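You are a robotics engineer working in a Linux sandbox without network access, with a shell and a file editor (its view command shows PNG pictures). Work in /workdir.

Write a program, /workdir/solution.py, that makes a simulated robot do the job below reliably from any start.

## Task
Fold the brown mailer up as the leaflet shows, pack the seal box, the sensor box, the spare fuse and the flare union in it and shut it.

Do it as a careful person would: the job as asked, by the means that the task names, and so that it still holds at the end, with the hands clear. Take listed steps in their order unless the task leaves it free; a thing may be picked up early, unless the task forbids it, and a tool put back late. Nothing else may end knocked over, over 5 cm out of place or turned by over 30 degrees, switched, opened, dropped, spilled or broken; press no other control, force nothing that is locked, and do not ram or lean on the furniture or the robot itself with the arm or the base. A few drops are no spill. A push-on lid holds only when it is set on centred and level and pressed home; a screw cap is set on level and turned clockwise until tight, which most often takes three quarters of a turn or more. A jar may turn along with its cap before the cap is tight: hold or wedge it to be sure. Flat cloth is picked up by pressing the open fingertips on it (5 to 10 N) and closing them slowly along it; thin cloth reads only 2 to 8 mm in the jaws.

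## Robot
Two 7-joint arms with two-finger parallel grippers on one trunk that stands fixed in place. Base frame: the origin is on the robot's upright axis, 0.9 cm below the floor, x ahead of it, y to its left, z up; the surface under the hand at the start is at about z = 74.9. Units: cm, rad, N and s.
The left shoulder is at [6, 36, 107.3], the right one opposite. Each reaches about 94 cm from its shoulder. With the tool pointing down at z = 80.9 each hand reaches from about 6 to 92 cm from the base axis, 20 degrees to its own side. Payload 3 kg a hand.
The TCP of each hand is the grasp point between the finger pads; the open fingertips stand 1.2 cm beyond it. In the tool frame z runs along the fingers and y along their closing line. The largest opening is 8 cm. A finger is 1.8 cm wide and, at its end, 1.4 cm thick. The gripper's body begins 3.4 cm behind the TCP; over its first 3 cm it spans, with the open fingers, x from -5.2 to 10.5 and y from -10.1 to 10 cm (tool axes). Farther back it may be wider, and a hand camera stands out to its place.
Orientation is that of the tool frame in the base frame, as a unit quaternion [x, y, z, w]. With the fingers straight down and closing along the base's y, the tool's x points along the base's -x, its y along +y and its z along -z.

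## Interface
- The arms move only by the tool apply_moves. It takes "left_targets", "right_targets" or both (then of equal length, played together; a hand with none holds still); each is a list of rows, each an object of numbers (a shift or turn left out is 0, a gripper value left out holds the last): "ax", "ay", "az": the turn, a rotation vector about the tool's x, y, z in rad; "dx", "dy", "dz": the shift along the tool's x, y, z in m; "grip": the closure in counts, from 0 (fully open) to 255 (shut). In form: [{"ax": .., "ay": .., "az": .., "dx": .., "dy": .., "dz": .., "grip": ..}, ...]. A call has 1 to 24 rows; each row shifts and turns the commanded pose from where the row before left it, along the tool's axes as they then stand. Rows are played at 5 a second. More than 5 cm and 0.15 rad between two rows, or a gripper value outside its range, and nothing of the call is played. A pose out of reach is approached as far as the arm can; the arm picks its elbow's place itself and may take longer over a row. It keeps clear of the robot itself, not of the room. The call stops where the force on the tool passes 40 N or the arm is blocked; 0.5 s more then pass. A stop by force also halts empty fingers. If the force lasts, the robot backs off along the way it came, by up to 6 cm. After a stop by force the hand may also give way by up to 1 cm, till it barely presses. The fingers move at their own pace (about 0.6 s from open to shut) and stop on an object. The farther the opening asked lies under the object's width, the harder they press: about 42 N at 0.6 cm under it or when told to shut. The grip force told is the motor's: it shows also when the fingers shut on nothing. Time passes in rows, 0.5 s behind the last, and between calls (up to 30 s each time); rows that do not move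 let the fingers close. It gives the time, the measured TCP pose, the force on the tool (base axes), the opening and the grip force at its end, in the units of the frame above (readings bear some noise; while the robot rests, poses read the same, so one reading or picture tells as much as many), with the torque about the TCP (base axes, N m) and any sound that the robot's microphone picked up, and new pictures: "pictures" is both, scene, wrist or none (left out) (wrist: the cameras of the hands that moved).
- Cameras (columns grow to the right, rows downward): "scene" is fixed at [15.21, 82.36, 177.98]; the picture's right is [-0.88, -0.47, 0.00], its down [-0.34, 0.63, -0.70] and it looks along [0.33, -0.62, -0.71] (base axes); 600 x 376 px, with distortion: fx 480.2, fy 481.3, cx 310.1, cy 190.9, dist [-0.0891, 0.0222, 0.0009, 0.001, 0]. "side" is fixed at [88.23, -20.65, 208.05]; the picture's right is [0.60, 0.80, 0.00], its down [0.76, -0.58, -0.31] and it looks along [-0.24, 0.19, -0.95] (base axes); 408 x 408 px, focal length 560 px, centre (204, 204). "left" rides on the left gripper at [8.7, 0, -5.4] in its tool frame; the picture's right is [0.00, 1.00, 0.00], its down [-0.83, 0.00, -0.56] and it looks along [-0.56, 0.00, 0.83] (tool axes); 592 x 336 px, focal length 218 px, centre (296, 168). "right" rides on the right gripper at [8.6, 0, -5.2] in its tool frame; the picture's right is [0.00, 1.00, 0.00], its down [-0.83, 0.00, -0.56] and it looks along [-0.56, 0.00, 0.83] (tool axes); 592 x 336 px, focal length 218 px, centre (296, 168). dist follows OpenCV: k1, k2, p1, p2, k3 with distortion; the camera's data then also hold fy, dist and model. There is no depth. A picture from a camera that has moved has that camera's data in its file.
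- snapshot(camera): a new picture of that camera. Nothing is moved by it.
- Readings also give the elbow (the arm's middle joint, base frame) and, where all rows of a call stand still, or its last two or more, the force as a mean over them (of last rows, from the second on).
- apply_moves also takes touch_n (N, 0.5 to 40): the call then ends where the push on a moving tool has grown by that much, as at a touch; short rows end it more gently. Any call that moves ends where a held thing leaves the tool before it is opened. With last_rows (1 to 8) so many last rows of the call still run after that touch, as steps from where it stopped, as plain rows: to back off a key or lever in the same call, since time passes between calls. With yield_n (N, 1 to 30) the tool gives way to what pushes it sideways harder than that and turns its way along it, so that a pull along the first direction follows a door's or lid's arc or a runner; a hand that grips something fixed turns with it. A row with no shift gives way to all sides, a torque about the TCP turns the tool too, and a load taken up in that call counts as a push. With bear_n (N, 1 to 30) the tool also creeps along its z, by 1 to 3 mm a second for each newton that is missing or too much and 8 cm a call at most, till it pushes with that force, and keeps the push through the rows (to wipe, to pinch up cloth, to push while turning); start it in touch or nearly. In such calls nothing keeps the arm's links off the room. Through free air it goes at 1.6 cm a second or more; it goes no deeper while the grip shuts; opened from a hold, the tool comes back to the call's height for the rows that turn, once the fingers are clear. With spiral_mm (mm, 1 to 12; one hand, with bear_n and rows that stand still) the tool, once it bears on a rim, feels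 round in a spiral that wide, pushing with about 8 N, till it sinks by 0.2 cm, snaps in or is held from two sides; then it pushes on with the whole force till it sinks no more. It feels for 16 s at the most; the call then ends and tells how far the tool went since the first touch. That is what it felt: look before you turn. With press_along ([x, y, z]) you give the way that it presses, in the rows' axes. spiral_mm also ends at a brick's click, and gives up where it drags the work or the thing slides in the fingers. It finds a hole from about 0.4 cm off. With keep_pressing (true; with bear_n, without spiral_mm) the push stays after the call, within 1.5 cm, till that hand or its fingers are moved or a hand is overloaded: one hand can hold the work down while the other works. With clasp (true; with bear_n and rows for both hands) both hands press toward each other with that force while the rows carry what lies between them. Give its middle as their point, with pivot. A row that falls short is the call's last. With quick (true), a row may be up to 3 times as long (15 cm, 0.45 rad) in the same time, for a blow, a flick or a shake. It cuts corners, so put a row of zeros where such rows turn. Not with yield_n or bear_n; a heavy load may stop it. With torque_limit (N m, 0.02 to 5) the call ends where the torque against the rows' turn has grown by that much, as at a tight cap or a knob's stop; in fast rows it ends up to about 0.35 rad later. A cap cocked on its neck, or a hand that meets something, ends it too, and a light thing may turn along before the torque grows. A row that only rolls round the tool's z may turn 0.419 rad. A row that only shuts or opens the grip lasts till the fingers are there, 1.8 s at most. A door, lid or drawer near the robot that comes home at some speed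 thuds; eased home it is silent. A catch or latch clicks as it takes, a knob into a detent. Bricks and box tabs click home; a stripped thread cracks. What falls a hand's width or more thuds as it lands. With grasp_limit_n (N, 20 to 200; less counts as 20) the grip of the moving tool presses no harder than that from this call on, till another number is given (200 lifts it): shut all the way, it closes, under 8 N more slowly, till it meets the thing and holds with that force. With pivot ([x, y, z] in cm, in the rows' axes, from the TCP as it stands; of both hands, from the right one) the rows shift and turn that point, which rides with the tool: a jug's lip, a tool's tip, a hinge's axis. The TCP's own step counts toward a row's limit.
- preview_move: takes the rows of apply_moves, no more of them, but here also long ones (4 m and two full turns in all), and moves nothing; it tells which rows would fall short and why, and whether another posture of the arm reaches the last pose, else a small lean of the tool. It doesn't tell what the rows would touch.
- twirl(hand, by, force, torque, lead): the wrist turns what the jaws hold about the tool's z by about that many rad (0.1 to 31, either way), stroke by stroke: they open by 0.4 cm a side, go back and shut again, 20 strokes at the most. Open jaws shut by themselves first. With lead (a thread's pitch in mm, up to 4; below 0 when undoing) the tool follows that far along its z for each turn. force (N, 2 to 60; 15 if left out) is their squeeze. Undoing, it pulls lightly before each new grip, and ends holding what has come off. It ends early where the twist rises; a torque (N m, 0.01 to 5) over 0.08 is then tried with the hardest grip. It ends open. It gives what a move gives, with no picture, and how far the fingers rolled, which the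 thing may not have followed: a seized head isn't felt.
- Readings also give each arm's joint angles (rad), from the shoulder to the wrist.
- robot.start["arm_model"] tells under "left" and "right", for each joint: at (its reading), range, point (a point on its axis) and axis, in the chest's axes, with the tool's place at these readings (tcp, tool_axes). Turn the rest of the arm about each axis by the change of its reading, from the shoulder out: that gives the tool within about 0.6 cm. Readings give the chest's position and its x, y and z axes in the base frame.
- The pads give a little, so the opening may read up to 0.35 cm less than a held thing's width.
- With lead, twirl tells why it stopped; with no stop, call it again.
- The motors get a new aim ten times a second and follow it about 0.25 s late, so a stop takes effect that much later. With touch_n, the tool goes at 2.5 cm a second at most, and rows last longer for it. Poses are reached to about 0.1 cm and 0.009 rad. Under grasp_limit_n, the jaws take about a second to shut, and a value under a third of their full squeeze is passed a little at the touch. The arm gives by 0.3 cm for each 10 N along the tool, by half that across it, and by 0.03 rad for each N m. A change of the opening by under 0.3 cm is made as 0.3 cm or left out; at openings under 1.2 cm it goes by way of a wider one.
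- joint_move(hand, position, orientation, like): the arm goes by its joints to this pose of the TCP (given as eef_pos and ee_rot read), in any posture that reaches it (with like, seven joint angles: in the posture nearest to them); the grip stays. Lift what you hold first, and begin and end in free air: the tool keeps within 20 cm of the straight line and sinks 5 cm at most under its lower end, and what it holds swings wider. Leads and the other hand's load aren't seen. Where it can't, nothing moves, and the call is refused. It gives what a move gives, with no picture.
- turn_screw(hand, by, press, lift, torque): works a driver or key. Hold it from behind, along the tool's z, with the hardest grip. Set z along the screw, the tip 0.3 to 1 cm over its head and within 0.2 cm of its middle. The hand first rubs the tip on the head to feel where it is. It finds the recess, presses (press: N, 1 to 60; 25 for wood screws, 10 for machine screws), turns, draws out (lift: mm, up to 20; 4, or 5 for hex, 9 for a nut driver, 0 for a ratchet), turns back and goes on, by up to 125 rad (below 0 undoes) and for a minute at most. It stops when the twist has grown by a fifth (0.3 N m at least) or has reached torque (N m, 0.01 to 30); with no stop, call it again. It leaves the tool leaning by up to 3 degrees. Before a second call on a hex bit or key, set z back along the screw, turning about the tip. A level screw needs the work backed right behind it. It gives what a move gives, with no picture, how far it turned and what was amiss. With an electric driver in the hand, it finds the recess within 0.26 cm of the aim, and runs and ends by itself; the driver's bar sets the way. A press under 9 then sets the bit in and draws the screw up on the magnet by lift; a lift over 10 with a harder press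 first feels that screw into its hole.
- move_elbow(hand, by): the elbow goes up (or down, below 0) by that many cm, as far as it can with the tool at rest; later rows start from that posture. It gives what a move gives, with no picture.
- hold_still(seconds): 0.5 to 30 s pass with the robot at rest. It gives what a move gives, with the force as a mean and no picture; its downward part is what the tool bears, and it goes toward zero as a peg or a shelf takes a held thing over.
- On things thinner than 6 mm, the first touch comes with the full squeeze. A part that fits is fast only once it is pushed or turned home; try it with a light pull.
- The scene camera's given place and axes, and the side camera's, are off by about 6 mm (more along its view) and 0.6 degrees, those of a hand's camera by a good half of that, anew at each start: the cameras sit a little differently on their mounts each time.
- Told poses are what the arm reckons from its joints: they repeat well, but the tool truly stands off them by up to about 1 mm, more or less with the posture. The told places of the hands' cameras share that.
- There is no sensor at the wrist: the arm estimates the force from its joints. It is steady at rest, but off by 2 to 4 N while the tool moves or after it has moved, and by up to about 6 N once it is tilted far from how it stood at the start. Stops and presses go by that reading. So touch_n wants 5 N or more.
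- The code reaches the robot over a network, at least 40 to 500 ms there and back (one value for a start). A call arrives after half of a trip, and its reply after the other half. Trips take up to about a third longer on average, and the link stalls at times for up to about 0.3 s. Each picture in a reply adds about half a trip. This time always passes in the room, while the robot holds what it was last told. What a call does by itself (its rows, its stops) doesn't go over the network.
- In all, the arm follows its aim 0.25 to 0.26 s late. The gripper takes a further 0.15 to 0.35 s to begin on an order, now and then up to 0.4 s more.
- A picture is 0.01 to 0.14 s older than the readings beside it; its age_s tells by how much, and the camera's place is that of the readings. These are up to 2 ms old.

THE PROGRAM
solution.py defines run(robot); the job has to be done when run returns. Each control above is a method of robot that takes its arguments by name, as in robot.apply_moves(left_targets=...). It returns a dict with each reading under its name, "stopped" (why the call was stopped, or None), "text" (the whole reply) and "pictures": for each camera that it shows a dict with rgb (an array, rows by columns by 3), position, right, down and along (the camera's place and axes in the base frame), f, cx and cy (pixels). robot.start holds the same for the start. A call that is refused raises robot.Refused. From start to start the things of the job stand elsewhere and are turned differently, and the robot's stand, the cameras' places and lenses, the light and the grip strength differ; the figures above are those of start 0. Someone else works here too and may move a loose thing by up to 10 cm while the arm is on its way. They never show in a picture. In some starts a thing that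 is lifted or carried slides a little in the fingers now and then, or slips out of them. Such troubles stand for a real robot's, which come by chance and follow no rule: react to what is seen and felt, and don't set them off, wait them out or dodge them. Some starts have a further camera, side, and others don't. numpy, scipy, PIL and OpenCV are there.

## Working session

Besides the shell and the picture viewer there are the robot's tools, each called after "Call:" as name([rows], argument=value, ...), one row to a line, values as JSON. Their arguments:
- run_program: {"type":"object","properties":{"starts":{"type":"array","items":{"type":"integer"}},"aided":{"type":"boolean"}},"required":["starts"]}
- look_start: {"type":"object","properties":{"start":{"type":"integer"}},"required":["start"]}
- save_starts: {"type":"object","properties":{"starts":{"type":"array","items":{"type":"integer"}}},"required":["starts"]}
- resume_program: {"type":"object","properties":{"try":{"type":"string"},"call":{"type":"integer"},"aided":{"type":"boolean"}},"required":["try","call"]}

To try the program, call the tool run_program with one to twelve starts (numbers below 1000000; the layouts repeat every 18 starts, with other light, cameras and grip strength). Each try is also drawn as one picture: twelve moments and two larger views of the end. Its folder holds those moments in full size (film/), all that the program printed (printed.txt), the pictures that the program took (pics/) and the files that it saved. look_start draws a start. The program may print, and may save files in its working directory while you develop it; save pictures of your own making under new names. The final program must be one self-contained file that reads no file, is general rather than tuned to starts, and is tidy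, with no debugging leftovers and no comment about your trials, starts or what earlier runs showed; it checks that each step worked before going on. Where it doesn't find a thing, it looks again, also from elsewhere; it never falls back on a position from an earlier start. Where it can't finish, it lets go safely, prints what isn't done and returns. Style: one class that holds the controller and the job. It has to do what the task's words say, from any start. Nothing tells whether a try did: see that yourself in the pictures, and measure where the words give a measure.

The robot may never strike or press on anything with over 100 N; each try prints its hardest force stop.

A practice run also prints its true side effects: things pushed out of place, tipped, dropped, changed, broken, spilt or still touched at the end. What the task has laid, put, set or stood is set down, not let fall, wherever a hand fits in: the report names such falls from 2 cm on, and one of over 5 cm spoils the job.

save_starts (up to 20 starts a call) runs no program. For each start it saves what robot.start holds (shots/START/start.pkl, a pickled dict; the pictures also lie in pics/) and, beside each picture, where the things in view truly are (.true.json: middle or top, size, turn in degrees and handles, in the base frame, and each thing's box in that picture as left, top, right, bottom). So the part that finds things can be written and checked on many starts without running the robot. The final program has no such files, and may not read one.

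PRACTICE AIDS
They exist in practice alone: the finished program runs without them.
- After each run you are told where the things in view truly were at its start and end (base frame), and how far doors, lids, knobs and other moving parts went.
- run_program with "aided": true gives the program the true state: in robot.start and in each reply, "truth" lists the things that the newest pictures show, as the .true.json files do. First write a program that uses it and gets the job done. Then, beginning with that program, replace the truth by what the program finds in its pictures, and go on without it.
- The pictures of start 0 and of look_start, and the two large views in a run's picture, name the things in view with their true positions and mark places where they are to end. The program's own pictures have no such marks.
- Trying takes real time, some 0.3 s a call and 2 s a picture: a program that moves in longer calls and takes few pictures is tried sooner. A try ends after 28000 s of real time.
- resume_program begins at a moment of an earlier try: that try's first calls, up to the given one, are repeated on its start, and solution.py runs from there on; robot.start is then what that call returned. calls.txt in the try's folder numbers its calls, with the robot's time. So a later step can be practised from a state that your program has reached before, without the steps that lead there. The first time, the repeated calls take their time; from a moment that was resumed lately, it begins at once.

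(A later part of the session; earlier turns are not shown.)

```bash
cd /workdir && ls && cat src/a_head.py src/b_motion.py
```

```text
build.py
dev
pics
runs
shots
solution.py
src
start0
v
"""Fold a roll-end mailer, pack four spare parts in it and shut it.

Lengths are in cm and angles in degrees.  The mailer frame has its origin on the table under the
middle of the base panel, x to the right, y toward the lid and z up.  A waypoint is a tuple
(TCP position, tool axes, finger gap) in the base frame, in which None means "as before".
"""
import itertools
import re

import cv2
import numpy as np
from scipy.optimize import least_squares
from scipy.spatial.transform import Rotation

HANDS = ('left', 'right')
SIDE = {'left': -1, 'right': 1}
OTHER = {'left': 'right', 'right': 'left'}


def vec(*values):
    return np.array(values, float)


def rot(rotvec):
    return cv2.Rodrigues(np.asarray(rotvec, float))[0]


def rx(angle):
    return rot([np.radians(angle), 0, 0])


def ry(angle):
    return rot([0, np.radians(angle), 0])


def rz(angle):
    return rot([0, 0, np.radians(angle)])


def down(heading):
    """Tool axes with the fingers straight down and the camera's side toward the heading."""
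    return rz(heading) @ np.diag([1.0, -1.0, -1.0])


def cos_sin(angle):
    return np.cos(np.radians(angle)), np.sin(np.radians(angle))


def wrap(angle, period=360):
    return (angle + period / 2) % period - period / 2


def turn_between(axes, goal):
    return Rotation.from_matrix(axes.T @ goal).as_rotvec()


def cuboid(xs, ys, zs):
    return np.array(list(itertools.product(xs, ys, zs)), float)


def mailer_panels():
    """Each panel's parent, a point and the axis of its crease, and its corners in the flat."""
    def slab(outline):
        return np.array([(x, y, z) for x, y in outline for z in (-CARD / 2, CARD / 2)])

    def both_sides(half):
        return slab(half + [(-x, y) for x, y in half])

    panels = {
        'base': (None, None, None, both_sides([(9.85, -5.67), (9.85, 5.67)])),
        'front': ('base', vec(0, -WALL_Y, 0), vec(-1, 0, 0),
                  both_sides([(9.48, -5.67), (9.48, -11.55)])),
        'back': ('base', vec(0, WALL_Y, 0), vec(1, 0, 0), both_sides([(9.48, 5.67), (9.48, 11.57)])),
        'lid': ('back', vec(0, 11.57, 0), vec(1, 0, 0), both_sides([(8.7, 11.57), (8.7, 22.52)])),
        'tuck': ('lid', vec(0, 22.52, 0), vec(1, 0, 0),
                 both_sides([(8.3, 22.52), (8.3, 25.7), (8.0, 26.7), (7.3, 27.4), (6.3, 27.7)]))}
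    ear = [(9.48, 11.4), (12.5, 11.2), (14.88, 9.8), (14.88, 6.35), (14.5, 6.0), (9.48, 6.0)]
    wing = [(8.7, 11.6), (10.6, 12.45), (12.1, 14.0), (13.7, 16.45), (13.7, 20.1), (8.7, 21.9)]
    for side, sign in SIDE.items():
        for name, parent, outline in (
                ('front ear', 'front', [(x, -y) for x, y in ear]),
                ('back ear', 'back', ear),
                ('wing', 'lid', wing),
                ('wall', 'base', [(9.85, -5.8), (9.85, 5.8), (15.74, -5.8), (15.74, 5.8)]),
                ('top', f'{side} wall', [(15.74, -5.5), (15.74, 5.5), (16.41, -5.5), (16.41, 5.5)]),
                ('liner', f'{side} top', [(16.41, -5.45), (16.41, 5.45), (22.2, -5.13), (22.2, 5.13)])):
            panels[f'{side} {name}'] = (parent, vec(sign * outline[0][0], 0, 0), vec(0, -sign, 0),
                                        slab(outline) * (sign, 1, 1))
    return panels


CARD = 0.3
WALL_Y = 5.67
PANELS = mailer_panels()
PANEL_ENDS = np.cumsum([0] + [len(panel[3]) for panel in PANELS.values()])
BLANK_MIDDLE = vec(0, 5, 0)
LID_HINGE = vec(0, WALL_Y, 6.05)
LID_LENGTH = 10.95
DRAG_SPOTS = [vec(x * sign, y, 0) for sign in (-1, 1) for x, y in
              ((19, 0), (11.3, -8.3), (11.8, 8.3), (10.3, 17.5), (4.5, 24), (4, -8))]
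CARD_CHROMA = 0.27
NOMINAL_TABLE_Z = 74.5
WORK_AREA = cuboid((48, 80), (-42, 42), (NOMINAL_TABLE_Z,))
TURNING_PLACE = 20  # in from the table's edge: the blank turns there without tipping or touching
EDGE_SKEW = -30  # the blank's turn against the table's edge, which suits the left wrist
DRAG_DEPTH = 0.33  # how far the fingertips aim into the card, for a light press
DRAG_GAIN = 1.08  # the blank lags a little behind the fingertips
CREASE_TIME = 13  # seconds that an overbent crease is held, to take its set
GRASP_PITCH = 8
PACKING_AXES = rx(GRASP_PITCH) @ down(-90)
CARRY_HEIGHT = 3.2  # just over the other parts

# How far a hand camera may be off: shift, turn and the blur of an edge in pixels.
MOUNT_SPREAD = {(hand, key): spread for hand in HANDS for key, spread in
                zip((0, 1, 2, 3, 4, 5, 'blur'), (0.35, 0.35, 0.6, 0.4, 0.4, 0.4, 0.4))}

# Typical length, width and height of what shows of each part, the share of that length that
# shows at its foot, the least spread of log light on it, and its range of (warm, green) log
# chroma against the table.
PARTS = {
    'seal box': dict(size=(6.0, 4.0, 1.8), foot=1.0, contrast=0.03, tint=((-0.5, 0.25), (0.45, 3))),
    'sensor box': dict(size=(7.1, 3.6, 1.8), foot=1.0, contrast=0.03, tint=((-4, -0.5), (-0.35, 0.25))),
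    'flare union': dict(size=(5.0, 1.6, 1.8), foot=1.0, contrast=0.03, tint=((0.45, 0.075), (4, 1))),
    'spare fuse': dict(size=(4.8, 2.2, 2.4), foot=0.55, contrast=0.065, tint=((0.07, -0.13), (0.27, 0.08)))}

# The order of packing, each part with the end of the free room that it goes to (0: the middle)
# and the height of the fingertips over its foot.
PACKING = {'flare union': (1, 0.45), 'seal box': (-1, 0.6), 'sensor box': (1, 0.8), 'spare fuse': (0, 1.2)}

# Points of the tool: the TCP, the fingertips, and their edges toward and away from the camera.
TCP, TIP, TIP_NEAR, TIP_FAR = (0, 0, 0), (0, 0, 1.2), (0.9, 0, 1.2), (-0.9, 0, 1.2)
STAY = (None, None, None)

# Joint angles with the hand over the table, from elbow in to elbow far out.
POSTURES = np.array([
    [0.9, 0.3, -0.6, 2.15, 0.2, 0.9, 0.3], [0.2, 0.1, 0.1, 2.15, 0.0, 0.85, 0.3],
    [-0.7, 0.3, 0.95, 2.15, -0.3, 0.85, 0.45], [-1.05, 0.5, 1.3, 2.15, -0.55, 0.95, 0.6],
    [-1.2, 0.7, 1.45, 2.15, -0.8, 1.1, 0.7], [-1.2, 0.95, 1.55, 2.1, -1.0, 1.25, 0.8],
    [-1.2, 1.2, 1.6, 2.1, -1.2, 1.4, 0.85], [-1.15, 1.45, 1.65, 2.1, -1.4, 1.55, 0.85]])


class MailerJob:
    """Arm control, perception and the steps of the job.  A step that fails raises RuntimeError."""

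    def __init__(self, robot):
        self.robot = robot
        self.reading = robot.start
        self.aim = {hand: self.pose(hand) for hand in HANDS}
        self.arms = {hand: self.read_arm(hand) for hand in HANDS}
        # The mailer's crease angles and pose, and the errors of the hand cameras' mounts.
        self.state = dict.fromkeys([*PANELS, *MOUNT_SPREAD], 0.0)
        self.state.update(x=0.0, y=0.0, z=NOMINAL_TABLE_Z, yaw=0.0, scale=1.0)
        self.tints = {}
        self.calibrated = False
        self.table_origin = self.table_yaw = self.table_outline = None
        self.parts = {}
        self.packed = {}
        self.locked = set()
        self.exits = {}  # for a hand that holds something, its way to let go and leave
        self.clicks = 0

    # ---------------------------------------------------------------- moving

    def pose(self, hand):
        return (vec(*self.reading[f'{hand}_eef_pos']),
                Rotation.from_quat(self.reading[f'{hand}_ee_rot']).as_matrix())

    def gap(self, hand):
        return self.reading[f'{hand}_finger_gap']

    def interpolate(self, plans, step, turn):
        """Cut the hands' waypoints into equally many steps of at most step cm and turn rad."""
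        now, steps = dict(self.aim), {hand: [] for hand in plans}
        for ways in zip(*plans.values()):
            legs = {hand: (np.zeros(3) if position is None else position - now[hand][0],
                           np.zeros(3) if axes is None else turn_between(now[hand][1], axes), gap)
                    for hand, (position, axes, gap) in zip(plans, ways)}
            count = 1 + int(0.999 * max(max(np.linalg.norm(shift) / step, np.linalg.norm(twist) / turn)
                                        for shift, twist, _ in legs.values()))
            for hand, (shift, twist, gap) in legs.items():
                position, axes = now[hand]
                steps[hand] += [(position + shift * share, axes @ rot(twist * share), gap)
                                for share in np.arange(1, count + 1) / count]
                now[hand] = steps[hand][-1][:2]
        return steps

    def row(self, hand, way):
        """The controller's row that takes the hand's aim to this waypoint."""
        (position, axes), self.aim[hand] = self.aim[hand], way[:2]
        change = np.r_[(way[0] - position) @ axes / 100, turn_between(axes, way[1])].round(8)
        row = dict(zip(('dx', 'dy', 'dz', 'ax', 'ay', 'az'), change.tolist()))
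        if way[2] is not None:
            row['grip'] = float(np.clip(255 * (1 - way[2] / 8), 0, 255))
        return row

    def move(self, plans, step=4.0, turn=0.14, loaded=False, **options):
        """Take the hands through their waypoints together; False if a touch ended that early.

        The move goes on when a flap springs out of jaws that aren't meant to be loaded, and a
        slow one also after a single jolt, as when card snaps over.
        """
        may_jolt = step <= 2
        while any(plans.values()):
            steps = self.interpolate(plans, step, turn)
            self.reading = self.robot.apply_moves(**options, **{
                f'{hand}_targets': [self.row(hand, way) for way in ways[:24]]
                for hand, ways in steps.items()})
            text, stopped, played = self.reading['text'], self.reading['stopped'], 24
            self.clicks += text.count('click')
            if stopped:
                self.recover_aims(plans)
                if 'touch_n' in options:
                    return False
                played = int(re.search(r'stopped in row (\d+)|$', text).group(1) or 24)
                if 'force' in stopped and may_jolt:
                    may_jolt, played = False, played - 1
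                elif loaded or 'left the tool' not in stopped:
                    raise RuntimeError(stopped)
            elif 'out of reach' in text:
                self.aim.update({hand: self.pose(hand) for hand in plans})
                raise RuntimeError(re.search('.*out of reach.*', text).group())
            plans = {hand: ways[played:] for hand, ways in steps.items()}
        return True

    def recover_aims(self, moving):
        """A stop sets both aims to where the hands are, so a holding hand has to press anew."""
        holds = {hand: [(*self.aim[hand], None)] for hand in self.exits if hand not in moving}
        self.aim = {hand: self.pose(hand) for hand in HANDS}
        self.move(holds, step=0.3)

    def go(self, hand, *ways, **options):
        return self.move({hand: list(ways)}, **options)

    def grip(self, hand, gap, rows=1, **options):
        self.go(hand, *[(None, None, gap)] * rows, **options)

    def wait(self, seconds):
        self.reading = self.robot.hold_still(seconds=seconds)

    def lifted(self, hand, height):
        return self.aim[hand][0] + vec(0, 0, height), None, None

    def from_mailer(self, point):
        state = self.state
        return state['scale'] * vec(*point) @ rz(state['yaw']).T + (state['x'], state['y'], state['z'])

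    def in_mailer(self, point):
        return (point - self.from_mailer(TCP)) @ rz(self.state['yaw']) / self.state['scale']

    def way(self, point, axes, contact=TIP, gap=None, side=1):
        """The waypoint that puts a point of the tool at a point of the mailer.

        With side -1 all is mirrored from the mailer's right to its left.
        """
        mirror, flip = np.diag([side, 1, 1]), np.diag([1, side, 1])
        axes = rz(self.state['yaw']) @ mirror @ axes @ flip
        return self.from_mailer(mirror @ point) - axes @ flip @ contact, axes, gap

    # ---------------------------------------------------------------- arm postures

    def read_arm(self, hand):
        start = self.robot.start
        model, chest = start['arm_model'][hand], np.array(start['chest axes'])
        axes = np.array(model['axis']) @ chest
        axes /= np.linalg.norm(axes, axis=1, keepdims=True)
        return dict(at=vec(*model['at']), limits=np.array(model['range']).T, axes=axes,
                    cross=np.cross(np.eye(3), axes[:, None]),
                    points=np.array(model['point']) @ chest + start['chest position'],
                    tcp=vec(*model['tcp']) @ chest + start['chest position'],
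                    tool=(np.array(model['tool_axes']) @ chest).T)

    def forward(self, hand, joints):
        """The tool's position and axes, a point on each joint, and the Jacobian."""
        arm = self.arms[hand]
        angles = (joints - arm['at'])[:, None, None]
        turns = np.eye(3) + np.sin(angles) * arm['cross'] + (1 - np.cos(angles)) * arm['cross'] @ arm['cross']
        frame, origin, points, axes = np.eye(3), np.zeros(3), np.empty((7, 3)), np.empty((7, 3))
        for i in range(7):
            points[i], axes[i] = frame @ arm['points'][i] + origin, frame @ arm['axes'][i]
            frame = frame @ turns[i]
            origin = points[i] - frame @ arm['points'][i]
        tcp = frame @ arm['tcp'] + origin
        return tcp, frame @ arm['tool'], points, np.c_[np.cross(axes, tcp - points) / 30, axes].T

    def inverse(self, hand, joints, position, axes, rounds):
        """Damped least-squares steps toward a pose, much as the robot's own controller takes them."""
        for _ in range(rounds):
            tcp, tool, points, jacobian = self.forward(hand, joints)
            error = np.r_[(position - tcp) / 30, tool @ turn_between(tool, axes)]
            miss = np.linalg.norm(error)
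            if miss < 0.004:
                break
            change = jacobian.T @ np.linalg.solve(jacobian @ jacobian.T + 0.001 * np.eye(6), error)
            joints = np.clip(joints + change * min(1, 0.12 / miss), *self.arms[hand]['limits'])
        return joints, miss, points, jacobian

    def ease(self, hand, joints, ways):
        """The least margin from joint ends, singular poses, the table and the other arm's side
        along these waypoints; below 0 where the arm can't follow them."""
        low, high = self.arms[hand]['limits']
        least = 1.5
        for position, axes, _ in ways:
            joints, miss, points, jacobian = self.inverse(hand, joints, position, axes, 8)
            margin = min(np.minimum(joints - low, high - joints).min() / 0.3,
                         np.linalg.svd(jacobian, compute_uv=False)[-1] / 0.25,
                         (points[3, 2] - self.state['z'] - 12) / 10,
                         (-SIDE[hand] * points[3, 1] - 8) / 16)
            least = min(least, margin - 60 * max(miss - 0.004, 0))
            if least < -1:
                break
        return least

    def best_posture(self, hand, ways):
        """The ease of these waypoints and the joint angles at the present pose that give it."""
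        ways = self.interpolate({hand: ways}, 5, 0.2)[hand]
        options = [vec(*self.reading[f'{hand}_joint angles'])]
        options += [self.inverse(hand, seed, *self.aim[hand], 40)[0] for seed in POSTURES]
        eases = [self.ease(hand, joints, ways) for joints in options]
        best = 0 if eases[0] > 0.9 * abs(max(eases)) else np.argmax(eases)
        return eases[best], options[best]

    def lookout(self, hand):
        """The free pose from which a hand sees the mailer and sets out on its tasks."""
        middle = self.from_mailer((0, 3, 0))
        return (vec(np.clip(middle[0] - 4, 42, 62), 0.6 * middle[1] - 25 * SIDE[hand], middle[2] + 31),
                ry(18) @ down(180), None)

    def withdraw(self, *hands):
        """Bring the hands to their lookouts."""
        away = [hand for hand in hands if np.linalg.norm(self.aim[hand][0] - self.lookout(hand)[0]) > 3]
        self.move({hand: [self.lookout(hand)] for hand in away})

    def prepare(self, hand, ways):
        """At the lookout, take the posture from which the arm follows these waypoints best."""
        self.withdraw(hand)
        position, axes = self.aim[hand]
        self.reading = self.robot.joint_move(
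            hand=hand, position=position.tolist(), like=self.best_posture(hand, ways)[1].tolist(),
            orientation=Rotation.from_matrix(axes).as_quat().tolist())
```

```bash
cd /workdir && cat src/h_fold.py src/j_job.py
```

```text
    # ---------------------------------------------------------------- placing the flat blank

    def drag_spots(self, goal, goal_yaw):
        """For each hand, the spot of the blank and the tool axes that suit a drag to this pose."""
        ends = [(self.from_mailer(BLANK_MIDDLE), self.state['yaw']), (goal, goal_yaw)]

        def heading(pair):
            return np.degrees(np.arctan2(pair[1][1] - pair[0][1], pair[1][0] - pair[0][0]))

        def cost(pair):
            total = (max(abs(wrap(heading(pair) + yaw + 90)) for _, yaw in ends) / 8
                     + np.linalg.norm(np.mean(pair, axis=0) - BLANK_MIDDLE) / 3
                     - np.linalg.norm(pair[1] - pair[0]) / 8)
            for (middle, yaw), (hand, spot) in itertools.product(ends, zip(HANDS, pair)):
                place = middle + rz(yaw) @ (spot - BLANK_MIDDLE)
                reach = np.linalg.norm((place - self.arms[hand]['points'][1])[:2])
                total += 5 * max(0, 4 - self.on_table(place)[1], reach - 76)
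            return total

        best = min((pair for pair in itertools.permutations(DRAG_SPOTS, 2)
                    if np.linalg.norm(pair[1] - pair[0]) > 23), key=cost)
        return {'left': (best[0], down(heading(best) + 180)), 'right': (best[1], down(heading(best)))}

    def is_at_edge(self):
        place, yaw = self.edge_pose()
        along, inward, _ = self.on_table(self.from_mailer(TCP)) - self.on_table(place)
        return abs(wrap(yaw - self.state['yaw'])) < 4 and abs(inward) < 0.8 and abs(along) < 3

    def drag_toward_edge(self):
        """Slide the blank under two lightly pressed hands; big turns are made well on the table."""
        start, yaw = self.from_mailer(BLANK_MIDDLE), self.state['yaw']
        place, goal_yaw = self.edge_pose()
        turn = wrap(goal_yaw - yaw)
        turning = abs(turn) > 25
        goal = self.edge_place(TURNING_PLACE) if turning else place + rz(goal_yaw) @ BLANK_MIDDLE
        turn = np.clip(turn, -60, 60)
        spots = self.drag_spots(goal, yaw + turn)

        def tips(shares, height):
            plans = {hand: [] for hand in HANDS}
            for share, (hand, (spot, axes)) in itertools.product(shares, spots.items()):
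                middle = start + DRAG_GAIN * (goal - start) * min(1, share * (3 if turning else 1))
                turned = rz(yaw + DRAG_GAIN * turn * share)
                plans[hand].append((middle + turned @ (spot - BLANK_MIDDLE + (0, 0, height + TIP[2])),
                                    turned @ axes, 0.5))
            return plans

        slide = tips(np.linspace(0, 1, 10), CARD - DRAG_DEPTH)
        for hand in HANDS:
            self.prepare(hand, slide[hand])
        self.move(tips([0], 6))
        self.confirm()
        self.move(tips([0], 0.7), step=2)
        self.move(tips([0], CARD - DRAG_DEPTH), step=0.2)
        self.move(slide, step=0.6)
        self.state.update(zip('xy', goal - rz(yaw + turn) @ BLANK_MIDDLE), yaw=yaw + turn)
        self.move(tips([1], 6))

    # ---------------------------------------------------------------- holding the mailer

    def press_ways(self, point, axes, gap, depth, approach):
        """Waypoints by which open fingertips come to press on a point of the mailer."""
        touch = vec(*point) + (0, 0, 0.9 * abs(axes[2, 0]))
        return [self.way(touch + offset, axes, gap=gap) for offset in (*approach, (0, 0, 0.5), (0, 0, -depth))]

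    def press(self, hand, ways):
        self.prepare(hand, ways)
        self.go(hand, *ways[:-2])
        self.confirm()
        self.exits[hand] = ways[-2::-1]
        self.go(hand, ways[-2], step=2.5)
        self.go(hand, ways[-1], step=0.3)
        if self.pose(hand)[0][2] - ways[-1][0][2] < 0.15:
            raise RuntimeError('the holding hand does not feel the mailer')

    def pinch_ways(self, hand, offset):
        """Waypoints from the hand's side to a pinch on the front wall, offset toward that side."""
        return [self.way(point, ry(15) @ down(0), TCP, 3.5, SIDE[hand]) for point in
                ((20, -9, 14), (offset, -9, 11), (offset, -5.8, 9), (offset, -WALL_Y, 4.9))]

    def hold_front(self, hand, offset, place, yaw):
        """Pinch the front wall, slide the mailer to this pose if need be and keep it down there."""
        if hand in self.exits:
            return
        ways, before = self.pinch_ways(hand, offset), dict(self.state)
        far = np.linalg.norm(place - self.from_mailer(TCP)) > 1.5 or abs(wrap(yaw - before['yaw'])) > 4
        if far:
            self.state.update(x=place[0], y=place[1], yaw=yaw)
        there, after, self.state = self.pinch_ways(hand, offset), self.state, before
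        self.prepare(hand, ways + there[::-1])
        self.go(hand, *ways[:2])
        self.confirm()
        self.go(hand, *ways[2:], step=2)
        self.grip(hand, 0, grasp_limit_n=200)
        position, axes, _ = there[-1]
        if far:
            self.go(hand, self.lifted(hand, 0.3), (position + vec(0, 0, 0.3), axes, None), step=2, turn=0.08)
        self.go(hand, (position - vec(0, 0, 0.3), axes, None), step=0.3)
        self.state, self.exits[hand] = after, [(None, None, 3.5)] + there[-2::-1]
        self.inspect()
        if np.linalg.norm((self.in_mailer(position) - (offset * SIDE[hand], -WALL_Y, 4.9)) * (0.5, 1, 0)) > 0.7:
            raise RuntimeError('the front wall slipped in the fingers')

    def release(self, *hands):
        for hand in hands:
            if hand in self.exits:
                ways = self.exits.pop(hand)
                self.go(hand, ways[0], step=1)
                self.go(hand, *ways[1:], step=3)

    # ---------------------------------------------------------------- front and back wall

    def front_push(self, y, z):
        """The pushing hand stands steep near the trunk and leans back as it nears the holding hand."""
        return self.way((-3.2, y, z), rx(np.interp(y, (-10.5, -5), (15, 30))) @ down(-90), TIP_FAR, 0.5)

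    def front_arc(self, hinge_y, angles, radii):
        """Fingertips swinging up about a crease, starting from the front."""
        cos, sin = cos_sin(vec(*angles))
        return [self.front_push(y, z) for y, z in zip(hinge_y - radii * cos, CARD / 2 + radii * sin)]

    def reach_under(self, onward):
        """Bring the left fingertips under the front wall where it overhangs the table."""
        ways = [self.front_push(y, z) for y, z in ((-13, 8), (-12.3, 3), (-12.3, -2), (-11, -2), (-10.9, -0.9))]
        self.prepare('left', ways + onward)
        self.go('left', *ways[:3], step=3)
        self.go('left', *ways[3:], step=0.6)

    def crease_back(self):
        """Hold the lid down and swing the rest up, which leaves the lid clear of the table."""
        angles = np.arange(0, 70, 4)
        swing = self.front_arc(WALL_Y, angles, np.interp(angles, (0, 25, 70), (16.45, 15.95, 15.5)))
        self.press('right', self.press_ways((6.5, 14.7, CARD), ry(15) @ down(0), 8, 0.6,
                                            [(4, 2, 17), (0, 0, 5)]))
        self.reach_under(swing)
        self.go('left', *swing, step=1.5)
        self.wait(5)
        self.go('left', *swing[:5:-1], *self.front_arc(WALL_Y, (22, 50), vec(20, 21)), step=2)
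        self.state.update(back=25, base=25)
        self.release('right')

    def raise_front(self):
        """Fold the front wall far over and hold it there, so that it springs back to upright."""
        angles = np.arange(3, 148, 9)
        swing = self.front_arc(-WALL_Y, angles, np.interp(angles, (0, 60), (4.9, 4.6)))
        self.press('right', [self.way((14, 3, 24), down(10))]
                   + self.press_ways((2, 3.3, CARD), down(90), 8, 0.95, [(0, 0, 16), (0, 0, 8)]))
        self.reach_under(swing)
        self.go('left', *swing, step=1)
        self.go('left', *self.front_arc(-WALL_Y, (152, 157, 162), 4.6), step=0.12)
        self.wait(CREASE_TIME)
        self.go('left', *self.front_arc(-WALL_Y, range(135, 59, -15), 4.5),
                *self.front_arc(-WALL_Y, (70, 80), vec(12, 19)))
        self.state.update({'base': 0, 'front': 92, 'left front ear': -35, 'right front ear': -35})
        self.withdraw('left')
        self.release('right')

    def raise_back(self):
        """Sweep the lid over by its edge, then press the back wall far over too."""
        def arc(angles, radius, lean=-15):
            return [self.way((2, WALL_Y + radius * cos, CARD / 2 + radius * sin), rx(lean) @ down(-90),
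                             TIP_NEAR, 8) for cos, sin in map(cos_sin, angles)]

        start = self.state['back'] + 0.7 * self.state['lid']
        come = arc([start + 18], 28) + arc([start - 6], 24.5)
        sweep = arc([start - 5], 20.6) + arc(np.linspace(start, 143, 24), 20.2)
        slide = arc([143], 16, -25) + arc([141], 8, -25) + arc([139], 5.2, -25)
        leave = (arc([138], 5.2, -25) + arc([138, *np.linspace(130, 75, 8)], 20.3, -25)
                 + arc([75], 26, -25))
        self.press('left', self.press_ways((-18.5, 0, CARD), ry(-18) @ down(180), 6.5, 0.9,
                                           [(-3, 0, 14), (0, 0, 7)]))
        self.prepare('right', come + sweep + slide + leave)
        self.go('right', *come)
        self.go('right', sweep[0], step=1)
        self.go('right', *sweep[1:], step=2)
        self.go('right', *slide, step=1)
        self.go('right', *arc((147, 153, 158), 5.2, -25), step=0.12)
        self.wait(CREASE_TIME)
        self.go('right', *leave, step=2)
        self.state.update({'back': 90, 'lid': 5, 'left back ear': -26, 'right back ear': -26})
        self.release('left')

    # ---------------------------------------------------------------- ears and side walls

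    def hold_for(self, hand):
        """The other hand holds the mailer on the bench while this one works on its side."""
        self.release(hand)
        self.withdraw(hand)
        self.hold_front(OTHER[hand], 6.6, self.bench(), -90)

    def fold_back_ear(self, hand):
        """Stroke the ear round with the outside of a finger, the hand turning under the wing."""
        def finger(angle, away=TCP):
            heading = np.interp(angle, (-40, 0, 20, 45, 90), (20, 0, -40, -75, -100))
            stand_off = CARD / 2 + np.abs(cos_sin(angle + heading)) @ (0.75, 0.9)
            point = vec(9.48, 5.72, 3.4) + rz(-angle) @ (4.3, stand_off, 0) + away
            return self.way(point, rz(heading) @ ry(33) @ down(0), (0, 4.7, 1.2), 8, SIDE[hand])

        self.hold_for(hand)
        start = np.clip(self.state[f'{hand} back ear'] - 12, -55, -38)
        come = [finger(start, (9, 0, 8)), finger(start, (4, 0, 0)), finger(start)]
        stroke = [finger(angle) for angle in (*range(-30, 151, 10), 156)]
        leave = [finger(angle) for angle in range(140, 69, -14)] + [finger(70, (1, -1, 5)), finger(70, (8, -3, 7))]
        self.prepare(hand, come + stroke + leave)
        self.go(hand, come[0])
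        self.go(hand, *come[1:], step=2.5)
        self.go(hand, *stroke, step=1, turn=0.1)
        self.wait(CREASE_TIME)
        self.go(hand, *leave)
        self.state[f'{hand} back ear'] = 90

    def fold_front_ear(self, hand):
        def finger(angle, radius=4.0, height=2.6):
            stand_off = CARD / 2 + np.abs(cos_sin(angle)) @ (0.9, 0.7)
            point = vec(9.48, -5.77, height) + rz(angle) @ (radius, -stand_off, 0)
            return self.way(point, rx(10) @ down(-90), (0, 4.7, 1.2), 8, SIDE[hand])

        self.hold_for(hand)
        start = np.clip(self.state[f'{hand} front ear'] - 20, -75, -55)
        come = [finger(start, 4.5, 9), finger(start)]
        stroke = [finger(angle) for angle in range(-42, 139, 10)]
        leave = [finger(angle) for angle in range(126, 69, -14)] + [finger(70, height=9)]
        self.prepare(hand, come + stroke + leave)
        self.go(hand, *come, step=3)
        self.go(hand, *stroke, step=1)
        self.wait(CREASE_TIME)
        self.go(hand, *leave)
        self.state[f'{hand} front ear'] = 90

    def right_back_wall(self, hand):
        """Push the lid forward from behind until the back wall stays upright."""
        ways = [self.way(point, down(-90), TIP_NEAR, 8, SIDE[hand]) for point in
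                ((18, 0, 26), (8, 15, 26), (8, 15, 19.5), (8, 3, 19.5), (8, 10, 19.5), (8, 10, 26))]
        self.prepare(hand, ways)
        self.go(hand, *ways[:3])
        self.go(hand, ways[3], step=1.5)
        self.go(hand, *ways[4:], step=1.5)

    def expect_side(self, hand, wall, top, liner):
        self.state.update({f'{hand} wall': wall, f'{hand} top': top, f'{hand} liner': liner})

    def roll_side(self, hand):
        """Lift a side flap, stand it against the ears and roll its liner over into the box."""
        self.hold_for(hand)
        if not self.locked:
            self.right_back_wall(hand)
        side, holder, gap = SIDE[hand], OTHER[hand], 4.6
        held, held_axes = self.aim[holder]
        pivot = self.from_mailer((-22.2 * side, 0, 0))

        def tilted(angle):
            tilt = rot(rz(self.state['yaw']) @ (0, -np.radians(angle) * side, 0))
            return pivot + tilt @ (held + vec(0, 0, min(angle, 0.3)) - pivot), tilt @ held_axes, None

        def under(angle, radius):
            (cos, sin), late = cos_sin(angle), np.clip(angle / 35 - 1, 0, 1)
            return self.way((10.65 + radius * cos, -1, radius * sin + 0.35 * late - 0.2),
                            rx(10 * late) @ ry(25 - 25 * late) @ down(-90 * late),
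                            (0, gap / 2 + 0.7, 1.2), gap, side)

        come = [under(20, 20), under(8, 14.5), under(11, 11.2)]
        stand = [under(angle, np.interp(angle, (25, 90), (11, 10.6))) for angle in range(30, 96, 5)]
        roll = [self.way((x, -1, z), rx(10) @ down(-90), (0, gap / 2, 1.2), gap, side) for x, z in
                ((9.2, 10.5), (7.6, 9.8), (6.4, 8.6), (5.7, 7.4), (5.5, 6.3), (5.5, 2.4))]
        self.prepare(hand, come + stand + roll)
        self.go(hand, come[0])
        self.move({hand: [come[1]], holder: [tilted(6)]}, step=1.5)
        self.go(hand, come[2], step=1)
        self.move({hand: [under(15, 11.1), under(20, 11), under(25, 11)],
                   holder: [tilted(4), tilted(2), tilted(0)]}, step=0.5)
        self.go(hand, *stand, step=1.5)
        self.expect_side(hand, 60, 50, 70)
        self.go(hand, *roll, step=0.5)

    def gather_side(self, hand):
        """Stand up a side that has sprung half open, the outer finger low, and push its liner down."""
        self.hold_for(hand)
        ways = [self.way((x, -1, z), ry(roll) @ rx(10) @ down(-90), (0, -2.3, 1.2), 4.6, SIDE[hand])
                for x, z, roll in ((23, 9, 40), (19, 3.6, 40), (10.15, 4.3, 40), (10.1, 4.3, 20), (10.1, 4.3, 0),
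                                   (10.1, 2.4, 0))]
        self.prepare(hand, ways)
        self.go(hand, ways[0])
        self.go(hand, *ways[1:], step=0.5, turn=0.06)

    def lock_side(self, hand):
        """Squeeze liner and wall together, then press on their top until the tabs click home.

        For the press the jaws are loose, and the inner one leads the tabs outward to their slots.
        """
        def jaws(x, height, gap=None):
            return self.way((x, -1, height), rx(10) @ down(-90), TIP, gap, SIDE[hand])

        if self.state[f'{hand} wall'] > 30 and self.state[f'{hand} top'] > 20:
            self.gather_side(hand)
        else:
            self.roll_side(hand)
        self.go(hand, jaws(8.4, 2.4, 3.4), STAY, jaws(9.3, 2.4, 2.8), STAY, step=0.3, grasp_limit_n=200)
        for outward in (10.9, 11.2, 11.5):
            for _ in range(7):
                self.go(hand, jaws(9.45, 2.4), *[(None, None, 0)] * 6, step=1)
                if self.gap(hand) < 1.1:
                    break
                self.grip(hand, self.gap(hand) + 0.7)
            if self.gap(hand) < 0.5:
                self.expect_side(hand, 10, 0, 0)
                raise RuntimeError('the side flap is not between the fingers')
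            self.grip(hand, 1.25, rows=3)
            self.go(hand, jaws(outward, 2.6), STAY, jaws(outward, 2.0), step=0.15)
            self.go(hand, jaws(9.55, 1.8), jaws(9.55, 1.15), *[STAY] * 6, step=0.15)
            self.go(hand, jaws(9.5, 2.4), step=0.5)
            if self.clicks >= 2:
                self.clicks = 0
                self.locked.add(hand)
                self.expect_side(hand, 90, 90, 90)
                self.state.update({'front': 90, 'back': 90, f'{hand} front ear': 90, f'{hand} back ear': 90})
                break
        self.grip(hand, 4)
        self.go(hand, jaws(9.5, 10), jaws(20, 14))

    # ---------------------------------------------------------------- the lid

    def lid_lean(self):
        """How far the lid is past upright, toward shut."""
        return self.state['back'] + self.state['lid'] - 90

    def push_lid_back(self, hand, lean):
        """Swing the lid back to this lean with the side of the fingers on the tuck's edge."""
        edge = vec(3 * SIDE[hand], 0, LID_LENGTH) + rx(self.state['tuck']) @ (0, 0, 5.2)

        def finger(angle, away=TCP):
            return self.way(LID_HINGE + rx(angle) @ edge + away, rx(10) @ down(-90), (-0.9, 0, -1), 0.5)

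        start = self.lid_lean()
        come = [finger(start, (0, -3, 6)), finger(start, (0, -3, 0))]
        stroke = [finger(angle) for angle in np.linspace(start, lean, 9)]
        self.prepare(hand, come + stroke)
        self.go(hand, *come)
        self.go(hand, *stroke, *[STAY] * 15, *stroke[:3:-1], finger((start + lean) / 2, (0, -3, 6)), step=2)
        self.state['lid'] = (start + lean) / 2

    def open_lid(self):
        """Bend the lid back, so that it stays clear of a hand in the box."""
        self.hold_for('left')
        self.push_lid_back('left', -40)

    def fold_wing(self, hand):
        """Stroke a wing forward from behind and squeeze it flat on the lid."""
        side, gap = SIDE[hand], 4.5
        self.release(hand)
        self.withdraw(hand)
        self.hold_front(OTHER[hand], 1.3, self.bench(), -90)
        lean = rx(self.lid_lean())

        def finger(x, y, z=4.65):
            return self.way(LID_HINGE + lean @ (x, y, z), lean @ ry(65) @ down(0), (-0.9, gap / 2, 1.2), gap, side)

        come = [finger(20, 2.9, 12), finger(16, 2.9), finger(13.1, 2.9)]
        stroke = [finger(x, y) for x, y in ((13.1, 1.3), (12.5, -0.7), (11.1, -2.3), (8.8, -3.0), (6, -2.6))]
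        leave = [finger(8.8, -3.0), finger(14, -3.0), finger(20, -3.0, 12)]
        self.prepare(hand, come + stroke + leave)
        self.go(hand, *come, step=3)
        self.go(hand, *stroke, step=0.5)
        self.grip(hand, 0, rows=8, grasp_limit_n=200)
        self.grip(hand, gap)
        self.go(hand, *leave, step=2)
        self.state[f'{hand} wing'] = 95

    def brace(self):
        """The left hand holds the box down by the top of its left wall."""
        if 'left' not in self.exits:
            self.press('left', self.press_ways((-10.25, 0, 5.5), ry(-37) @ down(180), 7, 1.0,
                                               [(-8, 0, 10), (0, 0, 2)]))
            self.inspect('lid')

    def fold_tuck(self):
        """Pinch the tuck and turn it forward while the lid gives way backward."""
        def jaws(lean, turn, gap=None, off=0):
            point = LID_HINGE + rx(lean) @ (2, 0, LID_LENGTH) + rx(turn) @ (0, 0, 3 + off)
            return self.way(point, rx(turn) @ down(0), TCP, gap)

        self.brace()
        start = vec(self.lid_lean(), max(self.lid_lean() + self.state['tuck'], 0))
        come = [self.way((20, 4, 27), down(0), gap=7), jaws(*start, 7, 6), jaws(*start, 7)]
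        turn = [jaws(*pose) for pose in np.linspace(start, (-32, 64), 13)]
        relax = [jaws(*pose) for pose in np.linspace((-32, 64), (-20, 34), 6)]
        self.prepare('right', come + turn + relax)
        self.go('right', *come, step=3)
        self.grip('right', 0)
        self.go('right', *turn, turn=0.07)
        self.wait(8)
        self.go('right', *relax, turn=0.07)
        self.grip('right', 5)
        self.go('right', jaws(-20, 34, off=6), self.way((12, 4, 27), down(0)))
        self.state.update(lid=-20, tuck=53)

    def shut_lid(self):
        """Straddle lid and tuck: one finger leads the lid over, bends the tuck in behind the
        front wall, and the other presses the lid home."""
        gap = 6.3

        def on_tuck(lean, bend, tilt):
            point = LID_HINGE + rx(lean) @ (0, 0, LID_LENGTH) + rx(lean + bend) @ (0, CARD / 2, 3.4)
            return self.way(point, rx(-tilt) @ down(0), (0, gap / 2, 1.2), gap)

        def on_lid(lean, tilt=0):
            return self.way(LID_HINGE + rx(lean) @ (0, CARD / 2, 7.3), rx(-tilt) @ down(0), (0, -gap / 2, 1.2), gap)

        tucked = self.lid_lean() > 62 and self.state['tuck'] > 80
        self.brace()
        over = self.way((0, -3, 16), down(0), gap=gap)
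        home = [on_lid(69, -3)] + [on_lid(lean) for lean in (74, 79, 84, 88, 91, 94)]
        if tucked:
            self.prepare('right', [over] + home)
            self.go('right', over, step=3)
        else:
            if self.lid_lean() > 25:
                self.push_lid_back('right', -20)
                self.inspect('lid', 'tuck')
            start = self.lid_lean() - 20
            come = [self.way((12, 6, 27), down(0), gap=gap), self.way((0, 9, 24), down(0), (0, gap / 2, 1.2)),
                    on_tuck(start, 55, 0)]
            lead = [on_tuck(lean, np.interp(lean, (-25, 15), (58, 72)), np.interp(lean, (10, 45), (0, 9)))
                    for lean in np.linspace(start + 5, 45, 15)]
            bend = [on_tuck(*pose) for pose in np.linspace((45, 72, 9), (47, 116, 16), 6)]
            enter = [on_tuck(lean, min(116, 178 - lean), 63 - lean) for lean in (52, 57, 62, 66, 69)]
            self.prepare('right', come + lead + bend + enter + home)
            self.go('right', *come, step=3)
            for ways in (lead, bend, enter):
                self.go('right', *ways, step=0.6)
        self.state.update({'lid': 80, 'tuck': 98, 'left wing': 90, 'right wing': 90})
        self.go('right', *home, step=0.6)
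        self.wait(5)
        self.go('right', on_lid(85), over)
        self.state.update(lid=90, tuck=90)
        self.release('left')

    def is_shut(self):
        """Seen low from the side, a lid that has not stayed down stands out against the table."""
        self.go('right', self.way((14, -2, 17), ry(22) @ down(0), TCP, 8))
        views = self.look('right')
        self.withdraw('right')
        self.choose(views, [(dict(lid=lid, tuck=tuck), 3 * abs(tuck - self.state['tuck']))
                            for lid in range(91, -31, -4) for tuck in (55, min(178 - lid, 112))])
        return self.refine(views, dict(lid=3.0, tuck=8.0, x=0.3, y=0.3, yaw=1.0)) > 0.4 and self.lid_lean() > 82

    # ---------------------------------------------------------------- the job

    def back_off(self):
        """Let go of everything and draw the hands out along their fingers."""
        for hand in sorted(HANDS, key=lambda hand: hand in self.exits):
            position, axes = self.aim[hand]
            out = position - 5 * axes[:, 2]
            ways = self.exits.pop(hand, None) or [
                (None, None, min(self.gap(hand) + 1.5, 8)), (out, None, None),
                (vec(*out[:2], self.state['z'] + 26), None, None)]
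            for way in ways if position[2] < self.state['z'] + 26 else []:
                try:
                    self.go(hand, way, step=2)
                except (RuntimeError, self.robot.Refused) as error:
                    print(f'While backing off the {hand} hand: {error}')

    def until(self, goal, is_done, action, creases=(), least=0, most=3):
        """Look and act in turn, so many times at least and at most, until the goal is seen met."""
        for tries in range(most + 1):
            try:
                if self.calibrated:
                    self.note_parts(self.inspect(*creases))
                if tries >= least and is_done():
                    return
                if tries < most:
                    action()
            except (RuntimeError, self.robot.Refused) as error:
                print(f'While trying to {goal}: {error}')
                self.back_off()
        raise RuntimeError(f'could not {goal}')

    def bend(self, crease, angle, action, *others):
        self.until(f'fold the {crease} crease', lambda: self.state[crease] > angle, action, (crease, *others), least=1)

    def fold_box(self):
        self.until('find the mailer', lambda: self.calibrated, self.survey)
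        self.until('clear the table', lambda: not self.parts_in_the_way(), self.clear_a_part, most=10)
        self.until('bring the blank to the edge', self.is_at_edge, self.drag_toward_edge, most=9)
        self.bend('back', 14, self.crease_back, 'base')
        self.bend('front', 82, self.raise_front, 'base')
        self.bend('back', 80, self.raise_back, 'base', 'lid')
        for hand in ('right', 'left'):
            self.bend(f'{hand} back ear', 55, lambda: self.fold_back_ear(hand), 'back')
            self.bend(f'{hand} front ear', 55, lambda: self.fold_front_ear(hand))
            self.until(f'lock the {hand} side', lambda: hand in self.locked, lambda: self.lock_side(hand),
                       ('back', f'{hand} wall'))

    def pack_box(self):
        self.until('open the lid wide', lambda: self.lid_lean() < -8, self.open_lid, ('lid',))
        self.release(*HANDS)
        self.until('pack the parts', lambda: len(self.packed) == len(PARTS), self.pack_a_part, most=18)

    def shut_box(self):
        for hand in HANDS:
            self.bend(f'{hand} wing', 80, lambda: self.fold_wing(hand), 'lid')
        self.release(*HANDS)
        self.bend('tuck', 38, self.fold_tuck, 'lid')
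        self.until('shut the lid', self.is_shut, self.shut_lid, ('lid',), least=1)

    def run(self):
        stages = {'folding the mailer': self.fold_box, 'packing it': self.pack_box, 'shutting it': self.shut_box}
        for number, stage in enumerate(stages.values()):
            try:
                stage()
            except RuntimeError as error:
                self.back_off()
                print(f'Stopped: {error}. Not done: {", ".join(list(stages)[number:])}.')
                return
        print('The mailer is folded, packed and shut.')


def run(robot):
    MailerJob(robot).run()
```

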